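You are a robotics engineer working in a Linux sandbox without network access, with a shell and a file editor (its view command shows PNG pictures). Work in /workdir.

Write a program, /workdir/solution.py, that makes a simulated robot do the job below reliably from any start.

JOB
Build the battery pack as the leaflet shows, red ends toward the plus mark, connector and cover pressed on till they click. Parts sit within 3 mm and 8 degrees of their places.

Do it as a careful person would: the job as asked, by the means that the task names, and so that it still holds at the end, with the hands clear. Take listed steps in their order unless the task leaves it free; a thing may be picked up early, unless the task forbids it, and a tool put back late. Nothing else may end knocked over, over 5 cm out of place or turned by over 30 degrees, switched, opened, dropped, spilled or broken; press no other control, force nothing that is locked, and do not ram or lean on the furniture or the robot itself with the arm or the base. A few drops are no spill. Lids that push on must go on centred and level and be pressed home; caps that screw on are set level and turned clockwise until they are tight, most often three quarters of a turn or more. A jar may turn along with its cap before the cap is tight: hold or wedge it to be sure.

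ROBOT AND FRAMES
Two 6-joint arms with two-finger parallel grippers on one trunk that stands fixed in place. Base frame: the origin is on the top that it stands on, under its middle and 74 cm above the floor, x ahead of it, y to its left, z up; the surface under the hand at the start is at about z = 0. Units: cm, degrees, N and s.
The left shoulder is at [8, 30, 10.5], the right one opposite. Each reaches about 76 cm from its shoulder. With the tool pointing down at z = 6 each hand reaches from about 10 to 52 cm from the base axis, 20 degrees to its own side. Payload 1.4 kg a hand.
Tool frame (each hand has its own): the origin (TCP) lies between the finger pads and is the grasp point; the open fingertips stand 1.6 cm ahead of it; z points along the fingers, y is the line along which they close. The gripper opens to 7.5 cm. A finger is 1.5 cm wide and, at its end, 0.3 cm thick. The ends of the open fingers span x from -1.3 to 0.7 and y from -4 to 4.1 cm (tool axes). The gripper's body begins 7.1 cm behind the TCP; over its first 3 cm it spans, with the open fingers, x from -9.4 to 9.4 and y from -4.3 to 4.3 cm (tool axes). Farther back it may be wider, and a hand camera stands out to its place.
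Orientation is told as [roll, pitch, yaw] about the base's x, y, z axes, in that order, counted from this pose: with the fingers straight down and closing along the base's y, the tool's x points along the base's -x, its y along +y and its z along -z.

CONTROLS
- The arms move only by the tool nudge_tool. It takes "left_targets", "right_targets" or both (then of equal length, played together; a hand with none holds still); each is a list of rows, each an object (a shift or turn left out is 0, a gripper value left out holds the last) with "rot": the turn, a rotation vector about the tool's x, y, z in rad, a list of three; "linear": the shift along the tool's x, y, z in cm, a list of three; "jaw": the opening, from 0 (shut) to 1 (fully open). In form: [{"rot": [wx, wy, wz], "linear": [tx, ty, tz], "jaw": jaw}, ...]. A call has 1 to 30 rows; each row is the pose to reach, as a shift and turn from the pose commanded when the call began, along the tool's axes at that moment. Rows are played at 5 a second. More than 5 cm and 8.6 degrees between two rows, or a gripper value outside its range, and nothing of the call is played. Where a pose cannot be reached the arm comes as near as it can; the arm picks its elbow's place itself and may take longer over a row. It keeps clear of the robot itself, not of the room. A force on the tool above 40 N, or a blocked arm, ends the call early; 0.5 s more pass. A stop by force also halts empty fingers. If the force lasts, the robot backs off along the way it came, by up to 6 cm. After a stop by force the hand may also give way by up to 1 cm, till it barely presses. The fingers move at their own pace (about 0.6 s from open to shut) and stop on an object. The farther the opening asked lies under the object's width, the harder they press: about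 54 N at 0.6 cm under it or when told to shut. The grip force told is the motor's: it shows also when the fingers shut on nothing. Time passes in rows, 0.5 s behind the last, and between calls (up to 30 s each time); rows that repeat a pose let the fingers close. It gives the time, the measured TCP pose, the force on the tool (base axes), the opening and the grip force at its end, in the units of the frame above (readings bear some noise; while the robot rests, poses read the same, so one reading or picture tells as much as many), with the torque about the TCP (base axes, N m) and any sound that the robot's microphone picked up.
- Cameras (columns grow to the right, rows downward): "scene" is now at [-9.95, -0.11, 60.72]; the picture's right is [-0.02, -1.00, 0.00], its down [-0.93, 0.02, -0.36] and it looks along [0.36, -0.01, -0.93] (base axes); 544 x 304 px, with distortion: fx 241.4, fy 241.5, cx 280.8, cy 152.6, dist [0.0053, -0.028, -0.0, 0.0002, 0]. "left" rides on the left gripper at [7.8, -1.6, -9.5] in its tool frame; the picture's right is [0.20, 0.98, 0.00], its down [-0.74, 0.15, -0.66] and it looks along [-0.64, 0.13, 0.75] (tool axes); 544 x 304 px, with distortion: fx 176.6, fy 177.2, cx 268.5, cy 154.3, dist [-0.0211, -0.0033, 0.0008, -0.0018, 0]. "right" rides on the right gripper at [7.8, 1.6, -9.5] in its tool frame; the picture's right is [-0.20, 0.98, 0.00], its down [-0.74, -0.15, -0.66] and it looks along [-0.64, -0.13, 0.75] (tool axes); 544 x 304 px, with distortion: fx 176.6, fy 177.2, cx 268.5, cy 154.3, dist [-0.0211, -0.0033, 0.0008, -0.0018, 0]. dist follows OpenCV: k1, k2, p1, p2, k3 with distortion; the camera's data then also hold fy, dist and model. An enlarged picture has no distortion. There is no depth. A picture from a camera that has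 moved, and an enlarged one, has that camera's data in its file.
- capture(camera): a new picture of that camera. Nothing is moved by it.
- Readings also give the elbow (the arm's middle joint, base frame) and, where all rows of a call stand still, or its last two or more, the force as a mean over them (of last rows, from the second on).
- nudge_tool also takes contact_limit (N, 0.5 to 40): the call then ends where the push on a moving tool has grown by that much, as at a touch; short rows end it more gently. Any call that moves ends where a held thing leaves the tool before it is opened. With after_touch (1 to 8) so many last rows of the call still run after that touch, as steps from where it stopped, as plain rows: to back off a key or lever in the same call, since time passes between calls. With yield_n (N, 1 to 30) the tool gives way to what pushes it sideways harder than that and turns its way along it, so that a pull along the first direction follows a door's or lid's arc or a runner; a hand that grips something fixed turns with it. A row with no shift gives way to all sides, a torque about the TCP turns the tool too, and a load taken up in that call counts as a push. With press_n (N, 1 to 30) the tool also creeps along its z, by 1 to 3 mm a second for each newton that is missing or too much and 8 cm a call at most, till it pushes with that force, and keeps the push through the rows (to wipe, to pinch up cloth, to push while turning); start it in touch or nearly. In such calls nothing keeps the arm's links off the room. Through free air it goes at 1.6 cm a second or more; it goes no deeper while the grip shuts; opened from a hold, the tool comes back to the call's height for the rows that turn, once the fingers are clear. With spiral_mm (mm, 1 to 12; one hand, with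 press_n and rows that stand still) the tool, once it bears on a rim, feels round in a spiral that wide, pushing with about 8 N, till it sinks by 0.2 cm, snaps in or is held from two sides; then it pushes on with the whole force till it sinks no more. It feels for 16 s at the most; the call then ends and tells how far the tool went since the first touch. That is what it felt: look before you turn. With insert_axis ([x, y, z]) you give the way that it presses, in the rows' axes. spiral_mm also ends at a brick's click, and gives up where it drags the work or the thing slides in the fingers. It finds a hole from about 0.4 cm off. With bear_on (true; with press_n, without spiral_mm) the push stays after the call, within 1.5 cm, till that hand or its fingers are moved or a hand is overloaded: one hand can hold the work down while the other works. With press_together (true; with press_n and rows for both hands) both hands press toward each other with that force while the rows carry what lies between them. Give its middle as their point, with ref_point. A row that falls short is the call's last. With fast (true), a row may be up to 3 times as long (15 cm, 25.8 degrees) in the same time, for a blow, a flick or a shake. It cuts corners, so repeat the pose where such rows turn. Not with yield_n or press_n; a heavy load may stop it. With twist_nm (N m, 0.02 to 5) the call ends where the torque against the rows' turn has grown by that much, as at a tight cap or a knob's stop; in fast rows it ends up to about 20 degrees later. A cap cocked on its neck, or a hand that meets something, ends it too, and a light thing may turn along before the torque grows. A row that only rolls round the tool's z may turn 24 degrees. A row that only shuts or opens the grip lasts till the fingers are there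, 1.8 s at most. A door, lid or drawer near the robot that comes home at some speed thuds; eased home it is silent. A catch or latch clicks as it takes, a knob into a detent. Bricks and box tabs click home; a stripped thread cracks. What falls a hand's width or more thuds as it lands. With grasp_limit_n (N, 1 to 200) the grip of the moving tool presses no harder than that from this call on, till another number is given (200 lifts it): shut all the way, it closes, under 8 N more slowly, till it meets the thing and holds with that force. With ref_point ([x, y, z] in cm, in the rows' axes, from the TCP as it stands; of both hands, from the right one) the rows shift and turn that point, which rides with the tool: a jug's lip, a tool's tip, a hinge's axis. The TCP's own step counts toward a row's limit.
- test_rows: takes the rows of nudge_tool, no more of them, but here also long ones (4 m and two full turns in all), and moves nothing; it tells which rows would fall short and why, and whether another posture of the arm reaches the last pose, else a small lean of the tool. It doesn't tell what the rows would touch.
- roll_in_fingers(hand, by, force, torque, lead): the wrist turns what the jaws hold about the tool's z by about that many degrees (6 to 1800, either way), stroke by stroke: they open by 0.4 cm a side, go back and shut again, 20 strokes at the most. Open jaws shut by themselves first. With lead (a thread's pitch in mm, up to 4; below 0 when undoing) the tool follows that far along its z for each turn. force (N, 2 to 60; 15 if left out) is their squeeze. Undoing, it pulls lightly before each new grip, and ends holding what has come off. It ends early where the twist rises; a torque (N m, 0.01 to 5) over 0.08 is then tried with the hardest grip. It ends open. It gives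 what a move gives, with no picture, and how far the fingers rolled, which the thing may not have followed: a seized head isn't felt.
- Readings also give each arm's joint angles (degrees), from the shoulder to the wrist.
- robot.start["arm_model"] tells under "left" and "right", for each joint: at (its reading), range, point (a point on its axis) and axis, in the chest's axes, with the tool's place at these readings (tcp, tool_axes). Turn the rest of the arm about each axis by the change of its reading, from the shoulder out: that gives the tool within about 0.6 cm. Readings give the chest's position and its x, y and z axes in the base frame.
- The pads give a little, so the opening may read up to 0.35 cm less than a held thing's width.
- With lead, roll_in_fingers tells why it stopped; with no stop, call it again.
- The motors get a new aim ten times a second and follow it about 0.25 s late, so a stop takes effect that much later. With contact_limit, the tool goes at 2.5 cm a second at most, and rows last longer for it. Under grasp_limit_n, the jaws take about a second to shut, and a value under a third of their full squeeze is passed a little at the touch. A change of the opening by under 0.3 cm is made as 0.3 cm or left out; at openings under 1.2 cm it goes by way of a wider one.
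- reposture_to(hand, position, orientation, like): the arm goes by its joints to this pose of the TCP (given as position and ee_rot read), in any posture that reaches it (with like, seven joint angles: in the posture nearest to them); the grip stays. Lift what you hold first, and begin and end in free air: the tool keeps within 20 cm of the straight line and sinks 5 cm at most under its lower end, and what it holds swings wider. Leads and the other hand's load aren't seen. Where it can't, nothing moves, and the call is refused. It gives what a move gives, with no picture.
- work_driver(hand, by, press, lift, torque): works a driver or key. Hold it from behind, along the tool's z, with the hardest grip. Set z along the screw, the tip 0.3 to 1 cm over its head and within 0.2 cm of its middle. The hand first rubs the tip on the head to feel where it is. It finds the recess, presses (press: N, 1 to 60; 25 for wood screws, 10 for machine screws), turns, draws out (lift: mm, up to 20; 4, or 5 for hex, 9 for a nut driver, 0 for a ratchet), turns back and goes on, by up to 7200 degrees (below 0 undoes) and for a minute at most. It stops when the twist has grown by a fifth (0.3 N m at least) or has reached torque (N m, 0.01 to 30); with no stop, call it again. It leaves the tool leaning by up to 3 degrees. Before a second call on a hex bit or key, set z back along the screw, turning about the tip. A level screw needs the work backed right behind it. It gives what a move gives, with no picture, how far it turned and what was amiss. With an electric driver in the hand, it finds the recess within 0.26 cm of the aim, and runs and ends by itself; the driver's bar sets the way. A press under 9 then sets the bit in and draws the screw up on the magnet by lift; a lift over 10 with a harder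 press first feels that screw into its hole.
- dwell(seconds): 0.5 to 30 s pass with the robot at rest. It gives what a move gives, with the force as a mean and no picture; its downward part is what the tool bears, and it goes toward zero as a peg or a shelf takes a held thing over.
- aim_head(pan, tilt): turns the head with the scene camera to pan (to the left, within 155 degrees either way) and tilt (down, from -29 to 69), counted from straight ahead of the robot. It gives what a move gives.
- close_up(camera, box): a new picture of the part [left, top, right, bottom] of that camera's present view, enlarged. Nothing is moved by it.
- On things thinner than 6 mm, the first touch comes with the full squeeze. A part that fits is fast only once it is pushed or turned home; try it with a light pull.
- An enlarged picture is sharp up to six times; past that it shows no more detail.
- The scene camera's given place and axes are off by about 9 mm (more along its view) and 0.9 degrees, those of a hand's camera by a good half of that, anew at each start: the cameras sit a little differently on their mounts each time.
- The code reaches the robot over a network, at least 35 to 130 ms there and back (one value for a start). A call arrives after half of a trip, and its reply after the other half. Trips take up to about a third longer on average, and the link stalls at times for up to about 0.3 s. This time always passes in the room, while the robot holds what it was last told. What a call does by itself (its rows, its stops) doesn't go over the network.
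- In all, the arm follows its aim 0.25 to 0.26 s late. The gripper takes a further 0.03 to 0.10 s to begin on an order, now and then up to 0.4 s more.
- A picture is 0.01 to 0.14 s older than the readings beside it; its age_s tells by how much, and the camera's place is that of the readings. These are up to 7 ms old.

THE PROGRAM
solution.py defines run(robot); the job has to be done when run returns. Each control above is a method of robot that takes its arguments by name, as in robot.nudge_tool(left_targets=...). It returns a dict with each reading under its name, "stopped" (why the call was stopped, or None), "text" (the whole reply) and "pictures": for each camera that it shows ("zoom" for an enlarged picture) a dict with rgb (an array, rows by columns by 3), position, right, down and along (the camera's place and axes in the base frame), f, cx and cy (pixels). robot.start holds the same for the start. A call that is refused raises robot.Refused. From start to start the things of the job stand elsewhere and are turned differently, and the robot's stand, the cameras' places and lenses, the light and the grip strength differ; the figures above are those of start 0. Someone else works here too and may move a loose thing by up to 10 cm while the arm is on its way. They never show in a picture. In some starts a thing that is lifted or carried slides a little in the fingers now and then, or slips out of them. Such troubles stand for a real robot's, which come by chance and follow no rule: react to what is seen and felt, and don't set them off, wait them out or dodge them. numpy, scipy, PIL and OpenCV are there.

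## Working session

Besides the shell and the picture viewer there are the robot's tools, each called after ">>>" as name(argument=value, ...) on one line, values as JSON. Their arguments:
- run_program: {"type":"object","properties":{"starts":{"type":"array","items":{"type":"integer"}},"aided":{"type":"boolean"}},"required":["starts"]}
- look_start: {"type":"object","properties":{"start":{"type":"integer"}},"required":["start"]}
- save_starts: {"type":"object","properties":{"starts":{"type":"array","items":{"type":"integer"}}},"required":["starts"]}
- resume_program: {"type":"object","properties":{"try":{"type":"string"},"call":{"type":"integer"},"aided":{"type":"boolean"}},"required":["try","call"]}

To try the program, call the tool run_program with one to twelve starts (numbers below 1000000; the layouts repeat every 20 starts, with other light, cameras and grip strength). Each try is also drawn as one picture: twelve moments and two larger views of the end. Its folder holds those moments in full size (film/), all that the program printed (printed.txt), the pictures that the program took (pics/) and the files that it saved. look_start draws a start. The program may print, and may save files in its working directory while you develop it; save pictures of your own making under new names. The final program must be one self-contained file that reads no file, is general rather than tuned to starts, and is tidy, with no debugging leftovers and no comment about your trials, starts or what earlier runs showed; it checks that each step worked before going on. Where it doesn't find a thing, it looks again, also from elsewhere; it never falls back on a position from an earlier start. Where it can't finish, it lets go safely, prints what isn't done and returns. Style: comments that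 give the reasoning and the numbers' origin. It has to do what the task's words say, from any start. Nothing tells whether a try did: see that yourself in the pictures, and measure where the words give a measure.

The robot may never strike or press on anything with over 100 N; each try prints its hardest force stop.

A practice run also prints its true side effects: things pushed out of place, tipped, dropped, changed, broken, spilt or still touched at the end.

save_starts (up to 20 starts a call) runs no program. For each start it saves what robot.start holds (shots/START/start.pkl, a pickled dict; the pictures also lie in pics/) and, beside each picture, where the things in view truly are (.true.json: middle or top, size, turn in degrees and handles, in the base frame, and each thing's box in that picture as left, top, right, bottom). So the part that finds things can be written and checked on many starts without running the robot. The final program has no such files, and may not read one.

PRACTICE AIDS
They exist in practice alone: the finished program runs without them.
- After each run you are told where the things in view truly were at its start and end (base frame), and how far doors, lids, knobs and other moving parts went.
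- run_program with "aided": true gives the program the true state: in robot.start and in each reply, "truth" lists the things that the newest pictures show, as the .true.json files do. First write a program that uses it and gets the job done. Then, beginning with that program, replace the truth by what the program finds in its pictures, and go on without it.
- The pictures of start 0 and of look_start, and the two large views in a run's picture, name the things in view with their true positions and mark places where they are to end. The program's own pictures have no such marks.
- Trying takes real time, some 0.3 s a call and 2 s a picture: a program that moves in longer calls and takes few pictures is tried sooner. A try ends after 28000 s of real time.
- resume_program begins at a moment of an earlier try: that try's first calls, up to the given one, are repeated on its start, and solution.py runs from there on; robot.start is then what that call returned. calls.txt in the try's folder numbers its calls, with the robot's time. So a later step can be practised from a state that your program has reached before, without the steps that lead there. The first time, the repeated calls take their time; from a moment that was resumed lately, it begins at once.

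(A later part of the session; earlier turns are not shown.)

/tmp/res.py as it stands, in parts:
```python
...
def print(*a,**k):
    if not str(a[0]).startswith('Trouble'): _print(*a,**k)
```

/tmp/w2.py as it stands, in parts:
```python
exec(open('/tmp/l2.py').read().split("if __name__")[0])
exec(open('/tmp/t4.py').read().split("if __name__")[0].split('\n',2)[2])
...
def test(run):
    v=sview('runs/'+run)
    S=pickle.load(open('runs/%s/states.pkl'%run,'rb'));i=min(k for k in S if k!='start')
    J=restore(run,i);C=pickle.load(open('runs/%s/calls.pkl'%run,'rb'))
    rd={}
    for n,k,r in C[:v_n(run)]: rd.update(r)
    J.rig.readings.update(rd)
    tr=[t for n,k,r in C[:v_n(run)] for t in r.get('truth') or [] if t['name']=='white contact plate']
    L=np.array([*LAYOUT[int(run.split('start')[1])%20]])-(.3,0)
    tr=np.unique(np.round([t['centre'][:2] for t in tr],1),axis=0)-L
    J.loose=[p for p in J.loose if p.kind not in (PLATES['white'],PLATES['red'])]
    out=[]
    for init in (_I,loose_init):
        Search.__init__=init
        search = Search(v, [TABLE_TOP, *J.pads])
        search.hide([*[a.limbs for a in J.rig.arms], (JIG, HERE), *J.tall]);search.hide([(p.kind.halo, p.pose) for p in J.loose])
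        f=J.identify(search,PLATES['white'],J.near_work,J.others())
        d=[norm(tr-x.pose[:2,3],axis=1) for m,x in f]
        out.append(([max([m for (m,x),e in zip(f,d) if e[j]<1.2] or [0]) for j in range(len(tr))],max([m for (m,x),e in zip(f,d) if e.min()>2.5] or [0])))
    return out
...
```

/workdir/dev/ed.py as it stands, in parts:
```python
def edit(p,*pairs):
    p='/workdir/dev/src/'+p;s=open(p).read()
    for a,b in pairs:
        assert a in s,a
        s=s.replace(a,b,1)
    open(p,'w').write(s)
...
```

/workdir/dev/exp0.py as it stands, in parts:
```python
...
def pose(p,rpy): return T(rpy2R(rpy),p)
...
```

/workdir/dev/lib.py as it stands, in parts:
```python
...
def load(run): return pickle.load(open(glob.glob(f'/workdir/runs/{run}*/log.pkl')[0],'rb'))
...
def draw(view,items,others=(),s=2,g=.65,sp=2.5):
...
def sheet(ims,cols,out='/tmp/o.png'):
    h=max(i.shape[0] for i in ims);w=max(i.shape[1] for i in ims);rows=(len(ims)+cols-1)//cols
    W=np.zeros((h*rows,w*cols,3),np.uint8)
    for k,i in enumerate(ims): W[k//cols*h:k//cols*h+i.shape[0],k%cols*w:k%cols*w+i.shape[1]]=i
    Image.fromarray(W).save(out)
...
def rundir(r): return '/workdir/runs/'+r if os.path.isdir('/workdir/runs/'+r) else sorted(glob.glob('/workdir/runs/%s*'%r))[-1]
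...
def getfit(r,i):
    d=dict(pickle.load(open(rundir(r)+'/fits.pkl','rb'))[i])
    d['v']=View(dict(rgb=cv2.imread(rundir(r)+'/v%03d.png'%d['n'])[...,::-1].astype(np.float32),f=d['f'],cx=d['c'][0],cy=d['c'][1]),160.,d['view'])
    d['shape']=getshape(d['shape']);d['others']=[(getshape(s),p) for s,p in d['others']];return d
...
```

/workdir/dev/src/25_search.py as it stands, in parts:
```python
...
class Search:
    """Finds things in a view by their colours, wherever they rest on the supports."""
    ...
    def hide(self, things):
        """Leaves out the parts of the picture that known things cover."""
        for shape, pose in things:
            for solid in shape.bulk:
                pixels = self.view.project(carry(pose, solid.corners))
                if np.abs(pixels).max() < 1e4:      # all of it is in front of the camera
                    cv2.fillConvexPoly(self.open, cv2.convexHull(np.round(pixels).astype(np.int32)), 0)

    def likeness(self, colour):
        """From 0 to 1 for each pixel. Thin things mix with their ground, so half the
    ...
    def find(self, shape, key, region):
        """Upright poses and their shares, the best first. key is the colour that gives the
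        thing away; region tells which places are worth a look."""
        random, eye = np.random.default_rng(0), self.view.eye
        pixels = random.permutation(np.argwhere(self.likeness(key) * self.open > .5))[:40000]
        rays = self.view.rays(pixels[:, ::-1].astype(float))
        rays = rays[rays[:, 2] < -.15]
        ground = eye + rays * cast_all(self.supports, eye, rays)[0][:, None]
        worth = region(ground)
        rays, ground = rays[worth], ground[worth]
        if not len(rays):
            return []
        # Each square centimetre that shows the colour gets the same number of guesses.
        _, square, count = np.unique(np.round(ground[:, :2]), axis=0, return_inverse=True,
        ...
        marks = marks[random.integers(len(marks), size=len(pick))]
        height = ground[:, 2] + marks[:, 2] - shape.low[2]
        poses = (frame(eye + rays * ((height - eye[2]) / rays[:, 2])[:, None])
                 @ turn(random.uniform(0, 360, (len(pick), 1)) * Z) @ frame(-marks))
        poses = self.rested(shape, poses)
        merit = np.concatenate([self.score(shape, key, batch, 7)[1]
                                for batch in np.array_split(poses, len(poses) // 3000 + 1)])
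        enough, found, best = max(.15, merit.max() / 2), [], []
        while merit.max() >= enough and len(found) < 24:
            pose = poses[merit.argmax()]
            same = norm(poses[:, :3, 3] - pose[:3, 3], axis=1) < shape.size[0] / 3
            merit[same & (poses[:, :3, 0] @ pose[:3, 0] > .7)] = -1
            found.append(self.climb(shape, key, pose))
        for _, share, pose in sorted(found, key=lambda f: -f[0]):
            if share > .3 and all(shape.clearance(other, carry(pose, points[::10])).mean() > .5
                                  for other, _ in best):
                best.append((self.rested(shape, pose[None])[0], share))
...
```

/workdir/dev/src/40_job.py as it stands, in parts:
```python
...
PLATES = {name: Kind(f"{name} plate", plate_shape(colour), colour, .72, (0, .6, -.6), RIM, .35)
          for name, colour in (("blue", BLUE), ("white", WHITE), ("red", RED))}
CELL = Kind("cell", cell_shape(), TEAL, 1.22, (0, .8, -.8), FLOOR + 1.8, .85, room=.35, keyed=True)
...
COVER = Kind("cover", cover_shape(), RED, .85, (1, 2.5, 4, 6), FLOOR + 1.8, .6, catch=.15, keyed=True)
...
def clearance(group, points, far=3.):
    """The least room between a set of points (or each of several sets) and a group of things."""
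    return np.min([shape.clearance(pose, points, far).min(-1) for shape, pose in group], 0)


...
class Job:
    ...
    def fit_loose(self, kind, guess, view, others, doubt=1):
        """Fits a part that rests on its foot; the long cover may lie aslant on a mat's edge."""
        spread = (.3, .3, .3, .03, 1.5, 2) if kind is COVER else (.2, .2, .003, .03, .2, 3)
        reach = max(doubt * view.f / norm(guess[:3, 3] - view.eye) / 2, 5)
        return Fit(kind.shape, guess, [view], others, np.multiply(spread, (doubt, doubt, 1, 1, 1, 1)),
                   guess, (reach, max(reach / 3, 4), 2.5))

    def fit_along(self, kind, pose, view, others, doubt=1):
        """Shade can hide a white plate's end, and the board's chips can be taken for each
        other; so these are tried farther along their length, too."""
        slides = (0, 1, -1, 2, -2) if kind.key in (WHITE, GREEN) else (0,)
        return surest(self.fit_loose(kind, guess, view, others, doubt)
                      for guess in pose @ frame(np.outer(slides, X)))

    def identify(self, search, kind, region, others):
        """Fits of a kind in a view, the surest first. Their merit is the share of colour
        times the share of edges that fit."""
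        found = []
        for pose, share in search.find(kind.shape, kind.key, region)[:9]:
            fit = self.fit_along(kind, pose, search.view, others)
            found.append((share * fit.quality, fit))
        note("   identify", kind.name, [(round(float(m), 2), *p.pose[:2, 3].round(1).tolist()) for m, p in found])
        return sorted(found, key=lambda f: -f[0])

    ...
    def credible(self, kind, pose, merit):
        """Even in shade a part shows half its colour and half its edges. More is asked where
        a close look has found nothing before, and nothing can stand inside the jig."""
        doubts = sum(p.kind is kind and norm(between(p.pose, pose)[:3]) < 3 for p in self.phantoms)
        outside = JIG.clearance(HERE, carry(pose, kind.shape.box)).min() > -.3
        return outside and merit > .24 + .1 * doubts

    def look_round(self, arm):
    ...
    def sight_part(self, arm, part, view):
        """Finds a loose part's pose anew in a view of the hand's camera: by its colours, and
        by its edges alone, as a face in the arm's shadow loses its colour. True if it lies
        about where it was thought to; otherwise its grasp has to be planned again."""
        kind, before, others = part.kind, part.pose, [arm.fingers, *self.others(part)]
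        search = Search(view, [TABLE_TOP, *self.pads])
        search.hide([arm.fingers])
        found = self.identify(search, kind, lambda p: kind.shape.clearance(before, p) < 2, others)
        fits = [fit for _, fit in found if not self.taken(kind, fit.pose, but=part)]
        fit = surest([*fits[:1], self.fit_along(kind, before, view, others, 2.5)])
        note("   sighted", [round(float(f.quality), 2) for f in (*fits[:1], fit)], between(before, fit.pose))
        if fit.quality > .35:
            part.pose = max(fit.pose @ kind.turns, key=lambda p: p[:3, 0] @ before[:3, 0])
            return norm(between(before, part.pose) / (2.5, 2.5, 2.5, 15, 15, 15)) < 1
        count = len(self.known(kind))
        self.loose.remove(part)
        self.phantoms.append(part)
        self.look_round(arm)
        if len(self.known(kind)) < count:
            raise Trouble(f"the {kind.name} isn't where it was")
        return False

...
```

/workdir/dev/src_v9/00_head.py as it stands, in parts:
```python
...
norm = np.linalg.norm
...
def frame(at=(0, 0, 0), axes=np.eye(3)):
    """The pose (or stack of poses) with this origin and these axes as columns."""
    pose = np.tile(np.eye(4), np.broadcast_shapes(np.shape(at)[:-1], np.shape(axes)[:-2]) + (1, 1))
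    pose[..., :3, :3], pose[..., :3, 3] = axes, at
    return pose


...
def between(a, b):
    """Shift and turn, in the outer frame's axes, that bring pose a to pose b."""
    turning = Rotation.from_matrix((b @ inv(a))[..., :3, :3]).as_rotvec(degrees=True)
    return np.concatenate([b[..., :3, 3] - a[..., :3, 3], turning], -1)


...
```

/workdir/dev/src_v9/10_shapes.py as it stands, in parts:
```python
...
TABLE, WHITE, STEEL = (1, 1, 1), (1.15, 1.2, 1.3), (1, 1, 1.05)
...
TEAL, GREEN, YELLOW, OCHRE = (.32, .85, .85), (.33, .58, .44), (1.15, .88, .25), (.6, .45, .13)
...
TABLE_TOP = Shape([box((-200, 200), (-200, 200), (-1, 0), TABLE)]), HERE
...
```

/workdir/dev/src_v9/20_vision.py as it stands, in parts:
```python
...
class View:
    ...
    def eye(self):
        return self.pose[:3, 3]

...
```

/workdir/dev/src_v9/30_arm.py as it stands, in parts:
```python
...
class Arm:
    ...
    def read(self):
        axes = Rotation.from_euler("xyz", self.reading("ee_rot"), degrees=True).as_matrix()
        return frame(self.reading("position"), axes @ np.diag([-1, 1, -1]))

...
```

View /tmp/o.png

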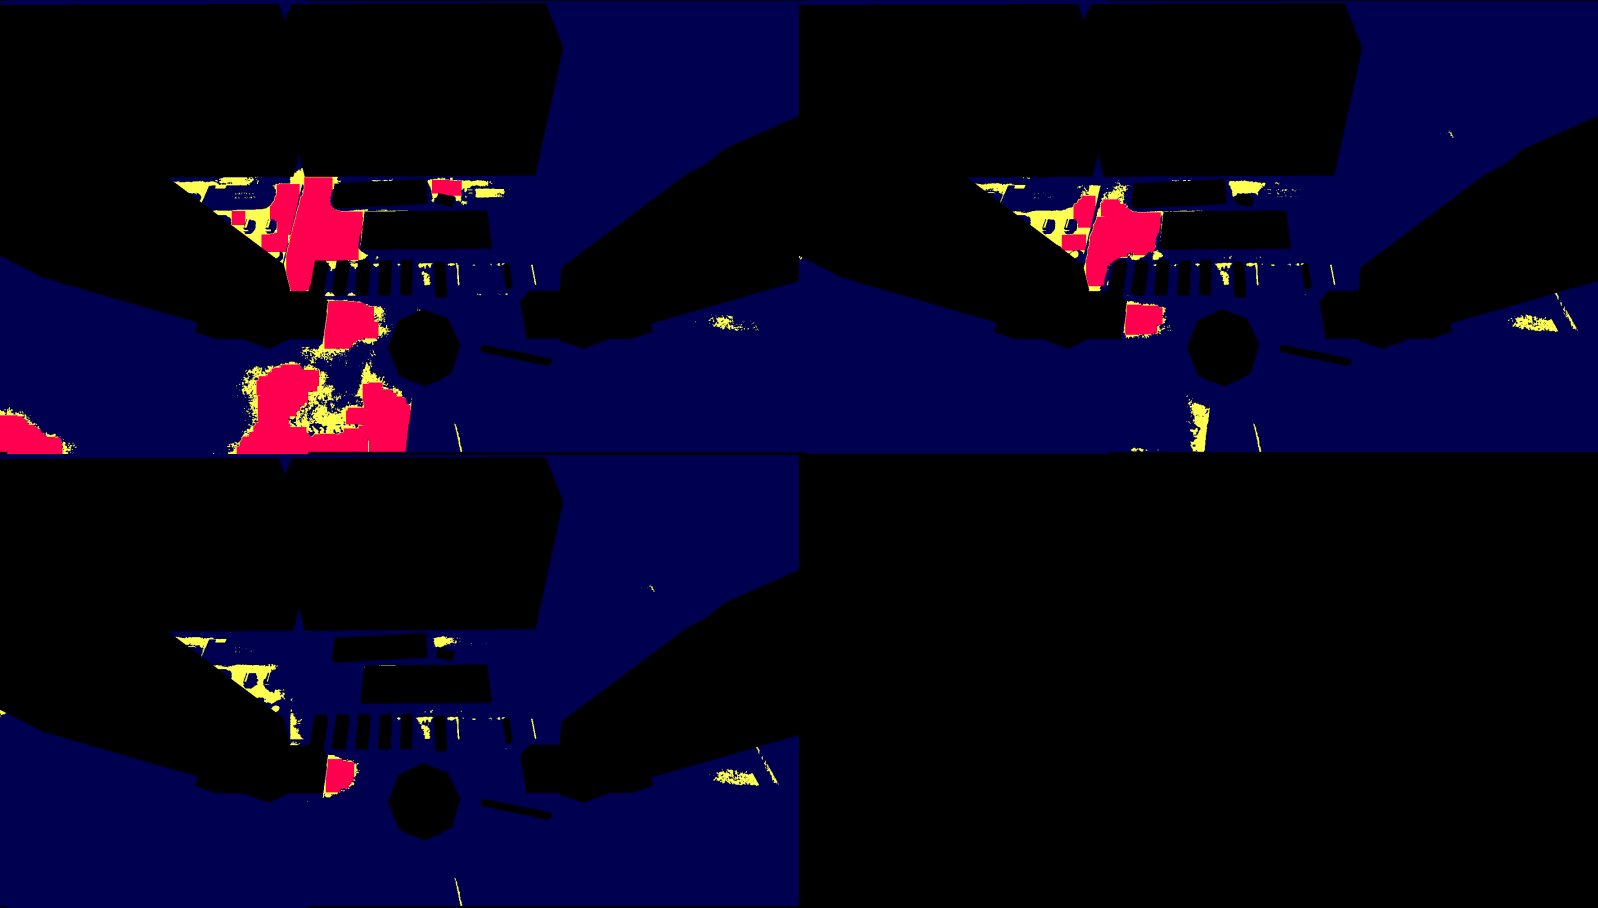

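```bash
cd /workdir && python3 - <<'E'
exec(open('/workdir/dev/ed.py').read())
edit('25_search.py',('''        pixels = random.permutation(np.argwhere(self.likeness(key) * self.open > .5))[:40000]
''','''        # An area of the colour that is twice as wide as the thing is something else.
        wide = np.ones(2 * [int(2 * shape.size[1:].max() * self.view.f / eye[2])])
        mask = (self.likeness(key) * self.open > .5).astype(np.uint8)
        pixels = random.permutation(np.argwhere(cv2.morphologyEx(mask, cv2.MORPH_TOPHAT, wide)))[:40000]
'''),("len(found) < 24","len(found) < 60"))
edit('40_job.py',("search.find(kind.shape, kind.key, region)[:9]:","search.find(kind.shape, kind.key, region):"))
E
cat > /tmp/w5.py <<'E'
exec(open('/tmp/w2.py').read().rsplit('if __name__',1)[0].replace("for init in (_I,loose_init)","for init in (_I,)"))
for run in ('063_start7060','063_start7104','060_start6040'):
    t=time.time();print(run,test(run),time.time()-t)
E
python3 /tmp/w5.py
```

```text
063_start7060 [([np.float64(0.6665652661372926), np.float64(0.5478089947746972)], np.float64(0.4179889300536032))] 15.38778805732727
063_start7104 [([np.float64(0.615772671529379), np.float64(0.5470528549050209)], np.float64(0.30599690327141105))] 2.4548561573028564
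060_start6040 [([np.float64(0.7115418872789953), np.float64(0.5301189878718173)], np.float64(0.31505692055094164))] 8.008913516998291
```

```bash
cd /workdir && python3 - <<'E'
exec(open('/workdir/dev/ed.py').read())
edit('40_job.py',('''        """Shade can hide a white plate's end, and the board's chips can be taken for each
        other; so these are tried farther along their length, too."""
        slides = (0, 1, -1, 2, -2) if kind.key in (WHITE, GREEN) else (0,)
''','''        """Shade can hide a white plate's end, the board's chips can be taken for each other,
        and the cover's sides fit anywhere; so these are tried along their length, too."""
        slides = (np.arange(-10, 11, 2.5) if kind is COVER
                  else (0, 1, -1, 2, -2) if kind.key in (WHITE, GREEN) else (0,))
'''),('''        """Even in shade a part shows half its colour and half its edges. More is asked where
        a close look has found nothing before, and nothing can stand inside the jig."""
''','''        """Even in shade a part shows half its colour and half its edges. More is asked of white,
        which any glint passes for, and where a close look has found nothing before."""
'''),('''        return outside and merit > .24 + .1 * doubts
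''','''        return outside and merit > .24 + .1 * (doubts + (kind.key == WHITE))
'''),('''        if fit.quality > .35:
            part.pose = max(''','''        # A round cell shows the least of its edges; bright metal can show 0.45 of a white plate's.
        if fit.quality > {TEAL: .35, WHITE: .48}.get(kind.key, .42):
            part.pose = max('''))
E
cat > /tmp/c2.py <<'E'
exec(open('/workdir/dev/lib.py').read())
note=lambda *a:None
J=Job.__new__(Job)
import random
runs=[os.path.basename(r) for r in sorted(glob.glob('runs/06*_start*'))]
for r in ['063_start7109']+runs[::4]:
    F=pickle.load(open(rundir(r)+'/fits.pkl','rb'))
    ids=[i for i,d in enumerate(F) if d['shape']=='cover' and abs(d['spread'][0]-.75)<.01]
    if not ids: continue
    d=getfit(r,ids[0]);t=time.time()
    f=J.fit_along(COVER,d['guess'],d['v'],d['others'],2.5);t=time.time()-t
    out=[]
    for s in (3.7,-6.2):
        g=J.fit_along(COVER,d['guess']@frame(s*X),d['v'],d['others'],2.5);out.append((round(g.quality,2),norm(between(f.pose,g.pose)[:2]).round(2)))
    print(r,round(d['q'],2),round(f.quality,2),between(d['pose'],f.pose)[:3].round(2),'%.1fs'%t,np.ravel(out))
E
python3 /tmp/c2.py
```

```text
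063_start7109 0.43 0.48 [ 1.39 -8.23  0.24] 0.5s [0.63 3.33 0.5  5.63]
060_start6028 0.99 0.99 [-0. -0.  0.] 0.5s [0.99 0.   0.99 0.  ]
060_start6079 1.0 1.0 [ 0. -0. -0.] 0.5s [1. 0. 1. 0.]
060_start6120 0.5 0.96 [-0.13  5.6   0.1 ] 0.5s [0.96 0.   0.96 0.  ]
061_start7004 1.0 1.0 [ 0. -0. -0.] 0.6s [1. 0. 1. 0.]
061_start7008 1.0 1.0 [ 0. -0. -0.] 0.6s [1. 0. 1. 0.]
062_start6160 1.0 1.0 [ 0. -0. -0.] 0.6s [1. 0. 1. 0.]
062_start7020 1.0 1.0 [-0. -0.  0.] 0.5s [1. 0. 1. 0.]
063_start7060 1.0 1.0 [ 0. -0. -0.] 0.5s [1. 0. 1. 0.]
063_start7104 1.0 1.0 [ 0.  0. -0.] 0.8s [1. 0. 1. 0.]
063_start7108 1.0 1.0 [ 0.  0. -0.] 0.5s [1. 0. 1. 0.]
```

```bash
cd /workdir && cat > /tmp/c3.py <<'E'
exec(open('/workdir/dev/lib.py').read())
J=Job.__new__(Job)
d=getfit('063_start7109',354);ims=[]
print(d['guess'][:3,3],d['guess'][:3,0])
for s in np.arange(-10,11,1.25):
    f=J.fit_loose(COVER,d['guess']@frame(s*X),d['v'],d['others'],2.5);print(s,round(f.quality,2),f.pose[:3,3].round(2),f.step.round(2))
    if s in (5,7.5,10): ims.append(draw(d['v'],[(COVER.shape,f.pose)],d['others'],s=1,sp=2)[100:750,:450])
sheet(ims,3)
E
python3 /tmp/c3.py
```

```text
[10.174 12.957  0.688] [ 0.098 -0.995 -0.01 ]
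-10.0 0.27 [ 7.85 22.2   0.59] [ 0.57 -1.41 -0.2  -0.    0.94 -0.38  0.03]
-8.75 0.35 [ 7.96 21.01  0.63] [ 0.52 -1.42 -0.14 -0.   -2.44 -0.6  -0.08]
-7.5 0.35 [ 7.96 21.    0.49] [-0.72 -1.41 -0.28  0.    0.65 -0.43  0.03]
-6.25 0.33 [ 8.26 17.73  0.53] [ 1.32 -1.44 -0.2   0.   -0.19 -0.43 -0.01]
-5.0 0.39 [ 8.4  16.2   0.47] [ 1.6  -1.45 -0.26  0.    0.15 -0.44  0.01]
-3.75 0.41 [ 8.46 15.56  0.49] [ 0.99 -1.45 -0.23  0.   -0.26 -0.48  0.  ]
-2.5 0.41 [ 8.46 15.56  0.48] [-0.26 -1.46 -0.23  0.   -0.23 -0.47  0.  ]
-1.25 0.44 [ 8.62 13.8   0.43] [ 0.26 -1.47 -0.27  0.   -0.09 -0.47  0.01]
0.0 0.44 [ 8.61 13.85  0.42] [-1.04 -1.47 -0.28  0.    0.01 -0.46  0.02]
1.25 0.45 [ 8.7  12.91  0.42] [-1.35 -1.48 -0.27 -0.   -0.14 -0.47  0.01]
2.5 0.12 [ 9.92 11.22 -0.28] [-0.78 -0.43 -0.95 -0.   -4.2  -6.63 -0.04]
3.75 0.19 [10.3   7.61 -1.36] [ 1.61 -0.4  -1.99 -0.   -3.76 -4.74 -0.07]
5.0 0.21 [11.49  7.48  1.81] [0.57 0.78 1.18 0.   1.83 1.59 0.01]
6.25 0.39 [9.99 5.8  0.73] [ 0.86 -0.88  0.11 -0.02  0.03 -4.79 -0.01]
7.5 0.48 [10.01  5.59  0.67] [-0.18 -0.89  0.06 -0.03  0.38 -4.5  -0.01]
8.75 0.41 [10.54  2.5  -1.64] [ 1.71 -0.66 -2.23 -0.02 -3.74 -3.71 -0.01]
10.0 0.36 [10.69  1.2  -2.05] [ 1.77 -0.64 -2.62 -0.01 -1.9  -3.26  0.05]
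```

View /tmp/o.png

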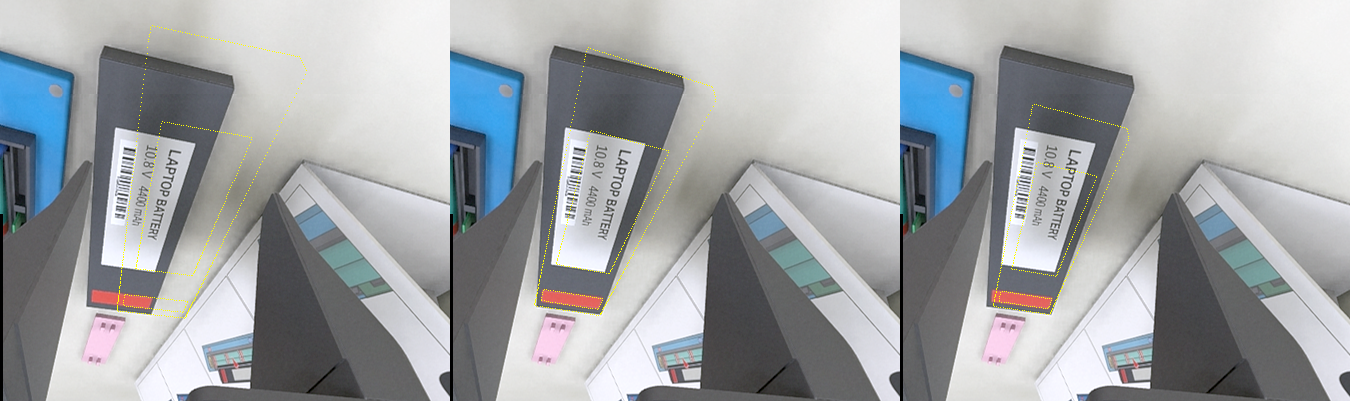

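```bash
cd /workdir && python3 - <<'E'
exec(open('/workdir/dev/ed.py').read())
edit('40_job.py',('''        """Shade can hide a white plate's end, the board's chips can be taken for each other,
        and the cover's sides fit anywhere; so these are tried along their length, too."""
        slides = (np.arange(-10, 11, 2.5) if kind is COVER
                  else (0, 1, -1, 2, -2) if kind.key in (WHITE, GREEN) else (0,))
''','''        """Shade can hide a white plate's end, and the board's chips can be taken for each
        other; so these are tried farther along their length, too."""
        slides = (0, 1, -1, 2, -2) if kind.key in (WHITE, GREEN) else (0,)
'''),('''        found = self.identify(search, kind, lambda p: kind.shape.clearance(before, p) < 2, others)
''','''        # Moved along its length, the cover still fits by its sides; only its red patch tells.
        far = 11 if kind is COVER else 2
        found = self.identify(search, kind, lambda p: kind.shape.clearance(before, p, far) < far, others)
'''),('''        # A round cell shows the least of its edges; bright metal can show 0.45 of a white plate's.
        if fit.quality > {TEAL: .35, WHITE: .48}.get(kind.key, .42):
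''','''        # A round cell shows few edges. Bright metal can show 0.45 of a white plate's, and the
        # cover's sides make half of its own.
        if fit.quality > {CELL: .35, PLATES["white"]: .48, COVER: .55}.get(kind, .42):
'''))
E
grep -n -A14 "def clearance" dev/src/10_shapes.py; cat > /tmp/c4.py <<'E'
exec(open('/workdir/dev/lib.py').read())
J=Job.__new__(Job)
for r in ('063_start7109','060_start6120','061_start7004','062_start7020'):
    F=pickle.load(open(rundir(r)+'/fits.pkl','rb'))
    i=[i for i,d in enumerate(F) if d['shape']=='cover' and abs(d['spread'][0]-.75)<.01][0]
    d=getfit(r,i);s=Search(d['v'],[TABLE_TOP]);s.hide(d['others'][:1]);t=time.time()
    print([round(f.quality,2) for m,f in J.identify(s,COVER,lambda p:COVER.shape.clearance(d['guess'],p,11)<11,d['others'])],time.time()-t)
E
python3 /tmp/c4.py
```

```text
98:    def clearance(self, pose, points, far=3.):
99-        """How far points lie outside the shape; from `far` on, outside its box."""
100-        local = carry(inv(pose), points)
101-        room = np.maximum(self.low - local, local - self.high).max(-1)
102-        near = room < far
103-        inside = local[near].astype(np.float32)
104-        room[near] = np.min([(inside @ s[:, :3].T + s[:, 3]).max(1) for s in self.planes], 0)
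105-        return room
106-
107-    def cast(self, pose, eye, rays, skip=None):
108-        """Distance, colour and normal where rays meet the shape; skip names a solid for each ray."""
109-        depth, (colour, normal) = np.full(len(rays), np.inf), np.zeros((2, len(rays), 3))
110-        eye, rays = carry(inv(pose), eye), rays @ pose[:3, :3] + 1e-9
111-        ends = (np.array([self.low, self.high])[:, None] - eye) / rays
112-        near = np.flatnonzero(np.maximum(ends.min(0).max(1), 0) <= ends.max(0).min(1))
   identify cover [(0.78, 9.4, 5.3), (0.07, 3.4, -9.7), (0.08, 1.4, 0.5)]
[np.float64(1.0), np.float64(0.25), np.float64(0.2)] 0.5441210269927979
   identify cover [(0.67, 10.7, 16.6), (0.04, 15.1, 15.7), (0.06, 18.8, 4.2)]
[np.float64(0.96), np.float64(0.17), np.float64(0.12)] 0.7563574314117432
   identify cover [(0.65, 9.3, 15.3), (0.08, 17.4, 1.5), (0.12, 34.3, 1.6), (0.1, 18.2, -0.8), (0.13, 2.4, 7.1)]
[np.float64(1.0), np.float64(0.38), np.float64(0.3), np.float64(0.26), np.float64(0.19)] 0.8141992092132568
   identify cover [(0.68, 9.8, 11.2), (0.09, 17.9, -4.5), (0.15, 1.9, 3.1), (0.06, 32.3, 5.9), (0.05, 18.9, 0.6), (0.03, 25.8, 8.3)]
[np.float64(1.0), np.float64(0.42), np.float64(0.17), np.float64(0.19), np.float64(0.14), np.float64(0.09)] 1.0810153484344482
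```

```bash
cd /workdir && python3 - <<'E'
exec(open('/workdir/dev/ed.py').read())
edit('40_job.py',("kind.shape.clearance(before, p, far) < far","kind.shape.clearance(before, p) < far"))
E
./mk.sh; python3 dev/final_check.py 063 | tail -15; grep -h "end t=" runs/063*/notes.txt | tr '\n' ' '
```

```text
/workdir/runs/063_start7102 old white contact 119
board 12 [-0.07 -0.1   0.    0.    0.  ] [0.03 0.1  0.   0.   0.  ]
plate 48 [-0.14 -0.05  0.   -1.    0.  ] [0.07 0.05 0.   1.   0.  ]
cell 72 [-0.13 -0.1   0.    0.    0.  ] [0.07 0.1  0.   0.   0.  ]
conn 12 [ 0.    0.05  0.   -1.    0.  ] [0.   0.05 0.   1.   0.  ]
cover 12 [  2.8 -91.    0.    0.    0. ] [  2.8 -90.    0.    0.    0. ]
[48]
[628] end t=991 [483] end t=762 [492] end t=779 [505] end t=660 [473] end t=643 [461] end t=645 [464] end t=639 [494] end t=736 [482] end t=654 [688] end t=836 [465] end t=626 [489] end t=642 
```

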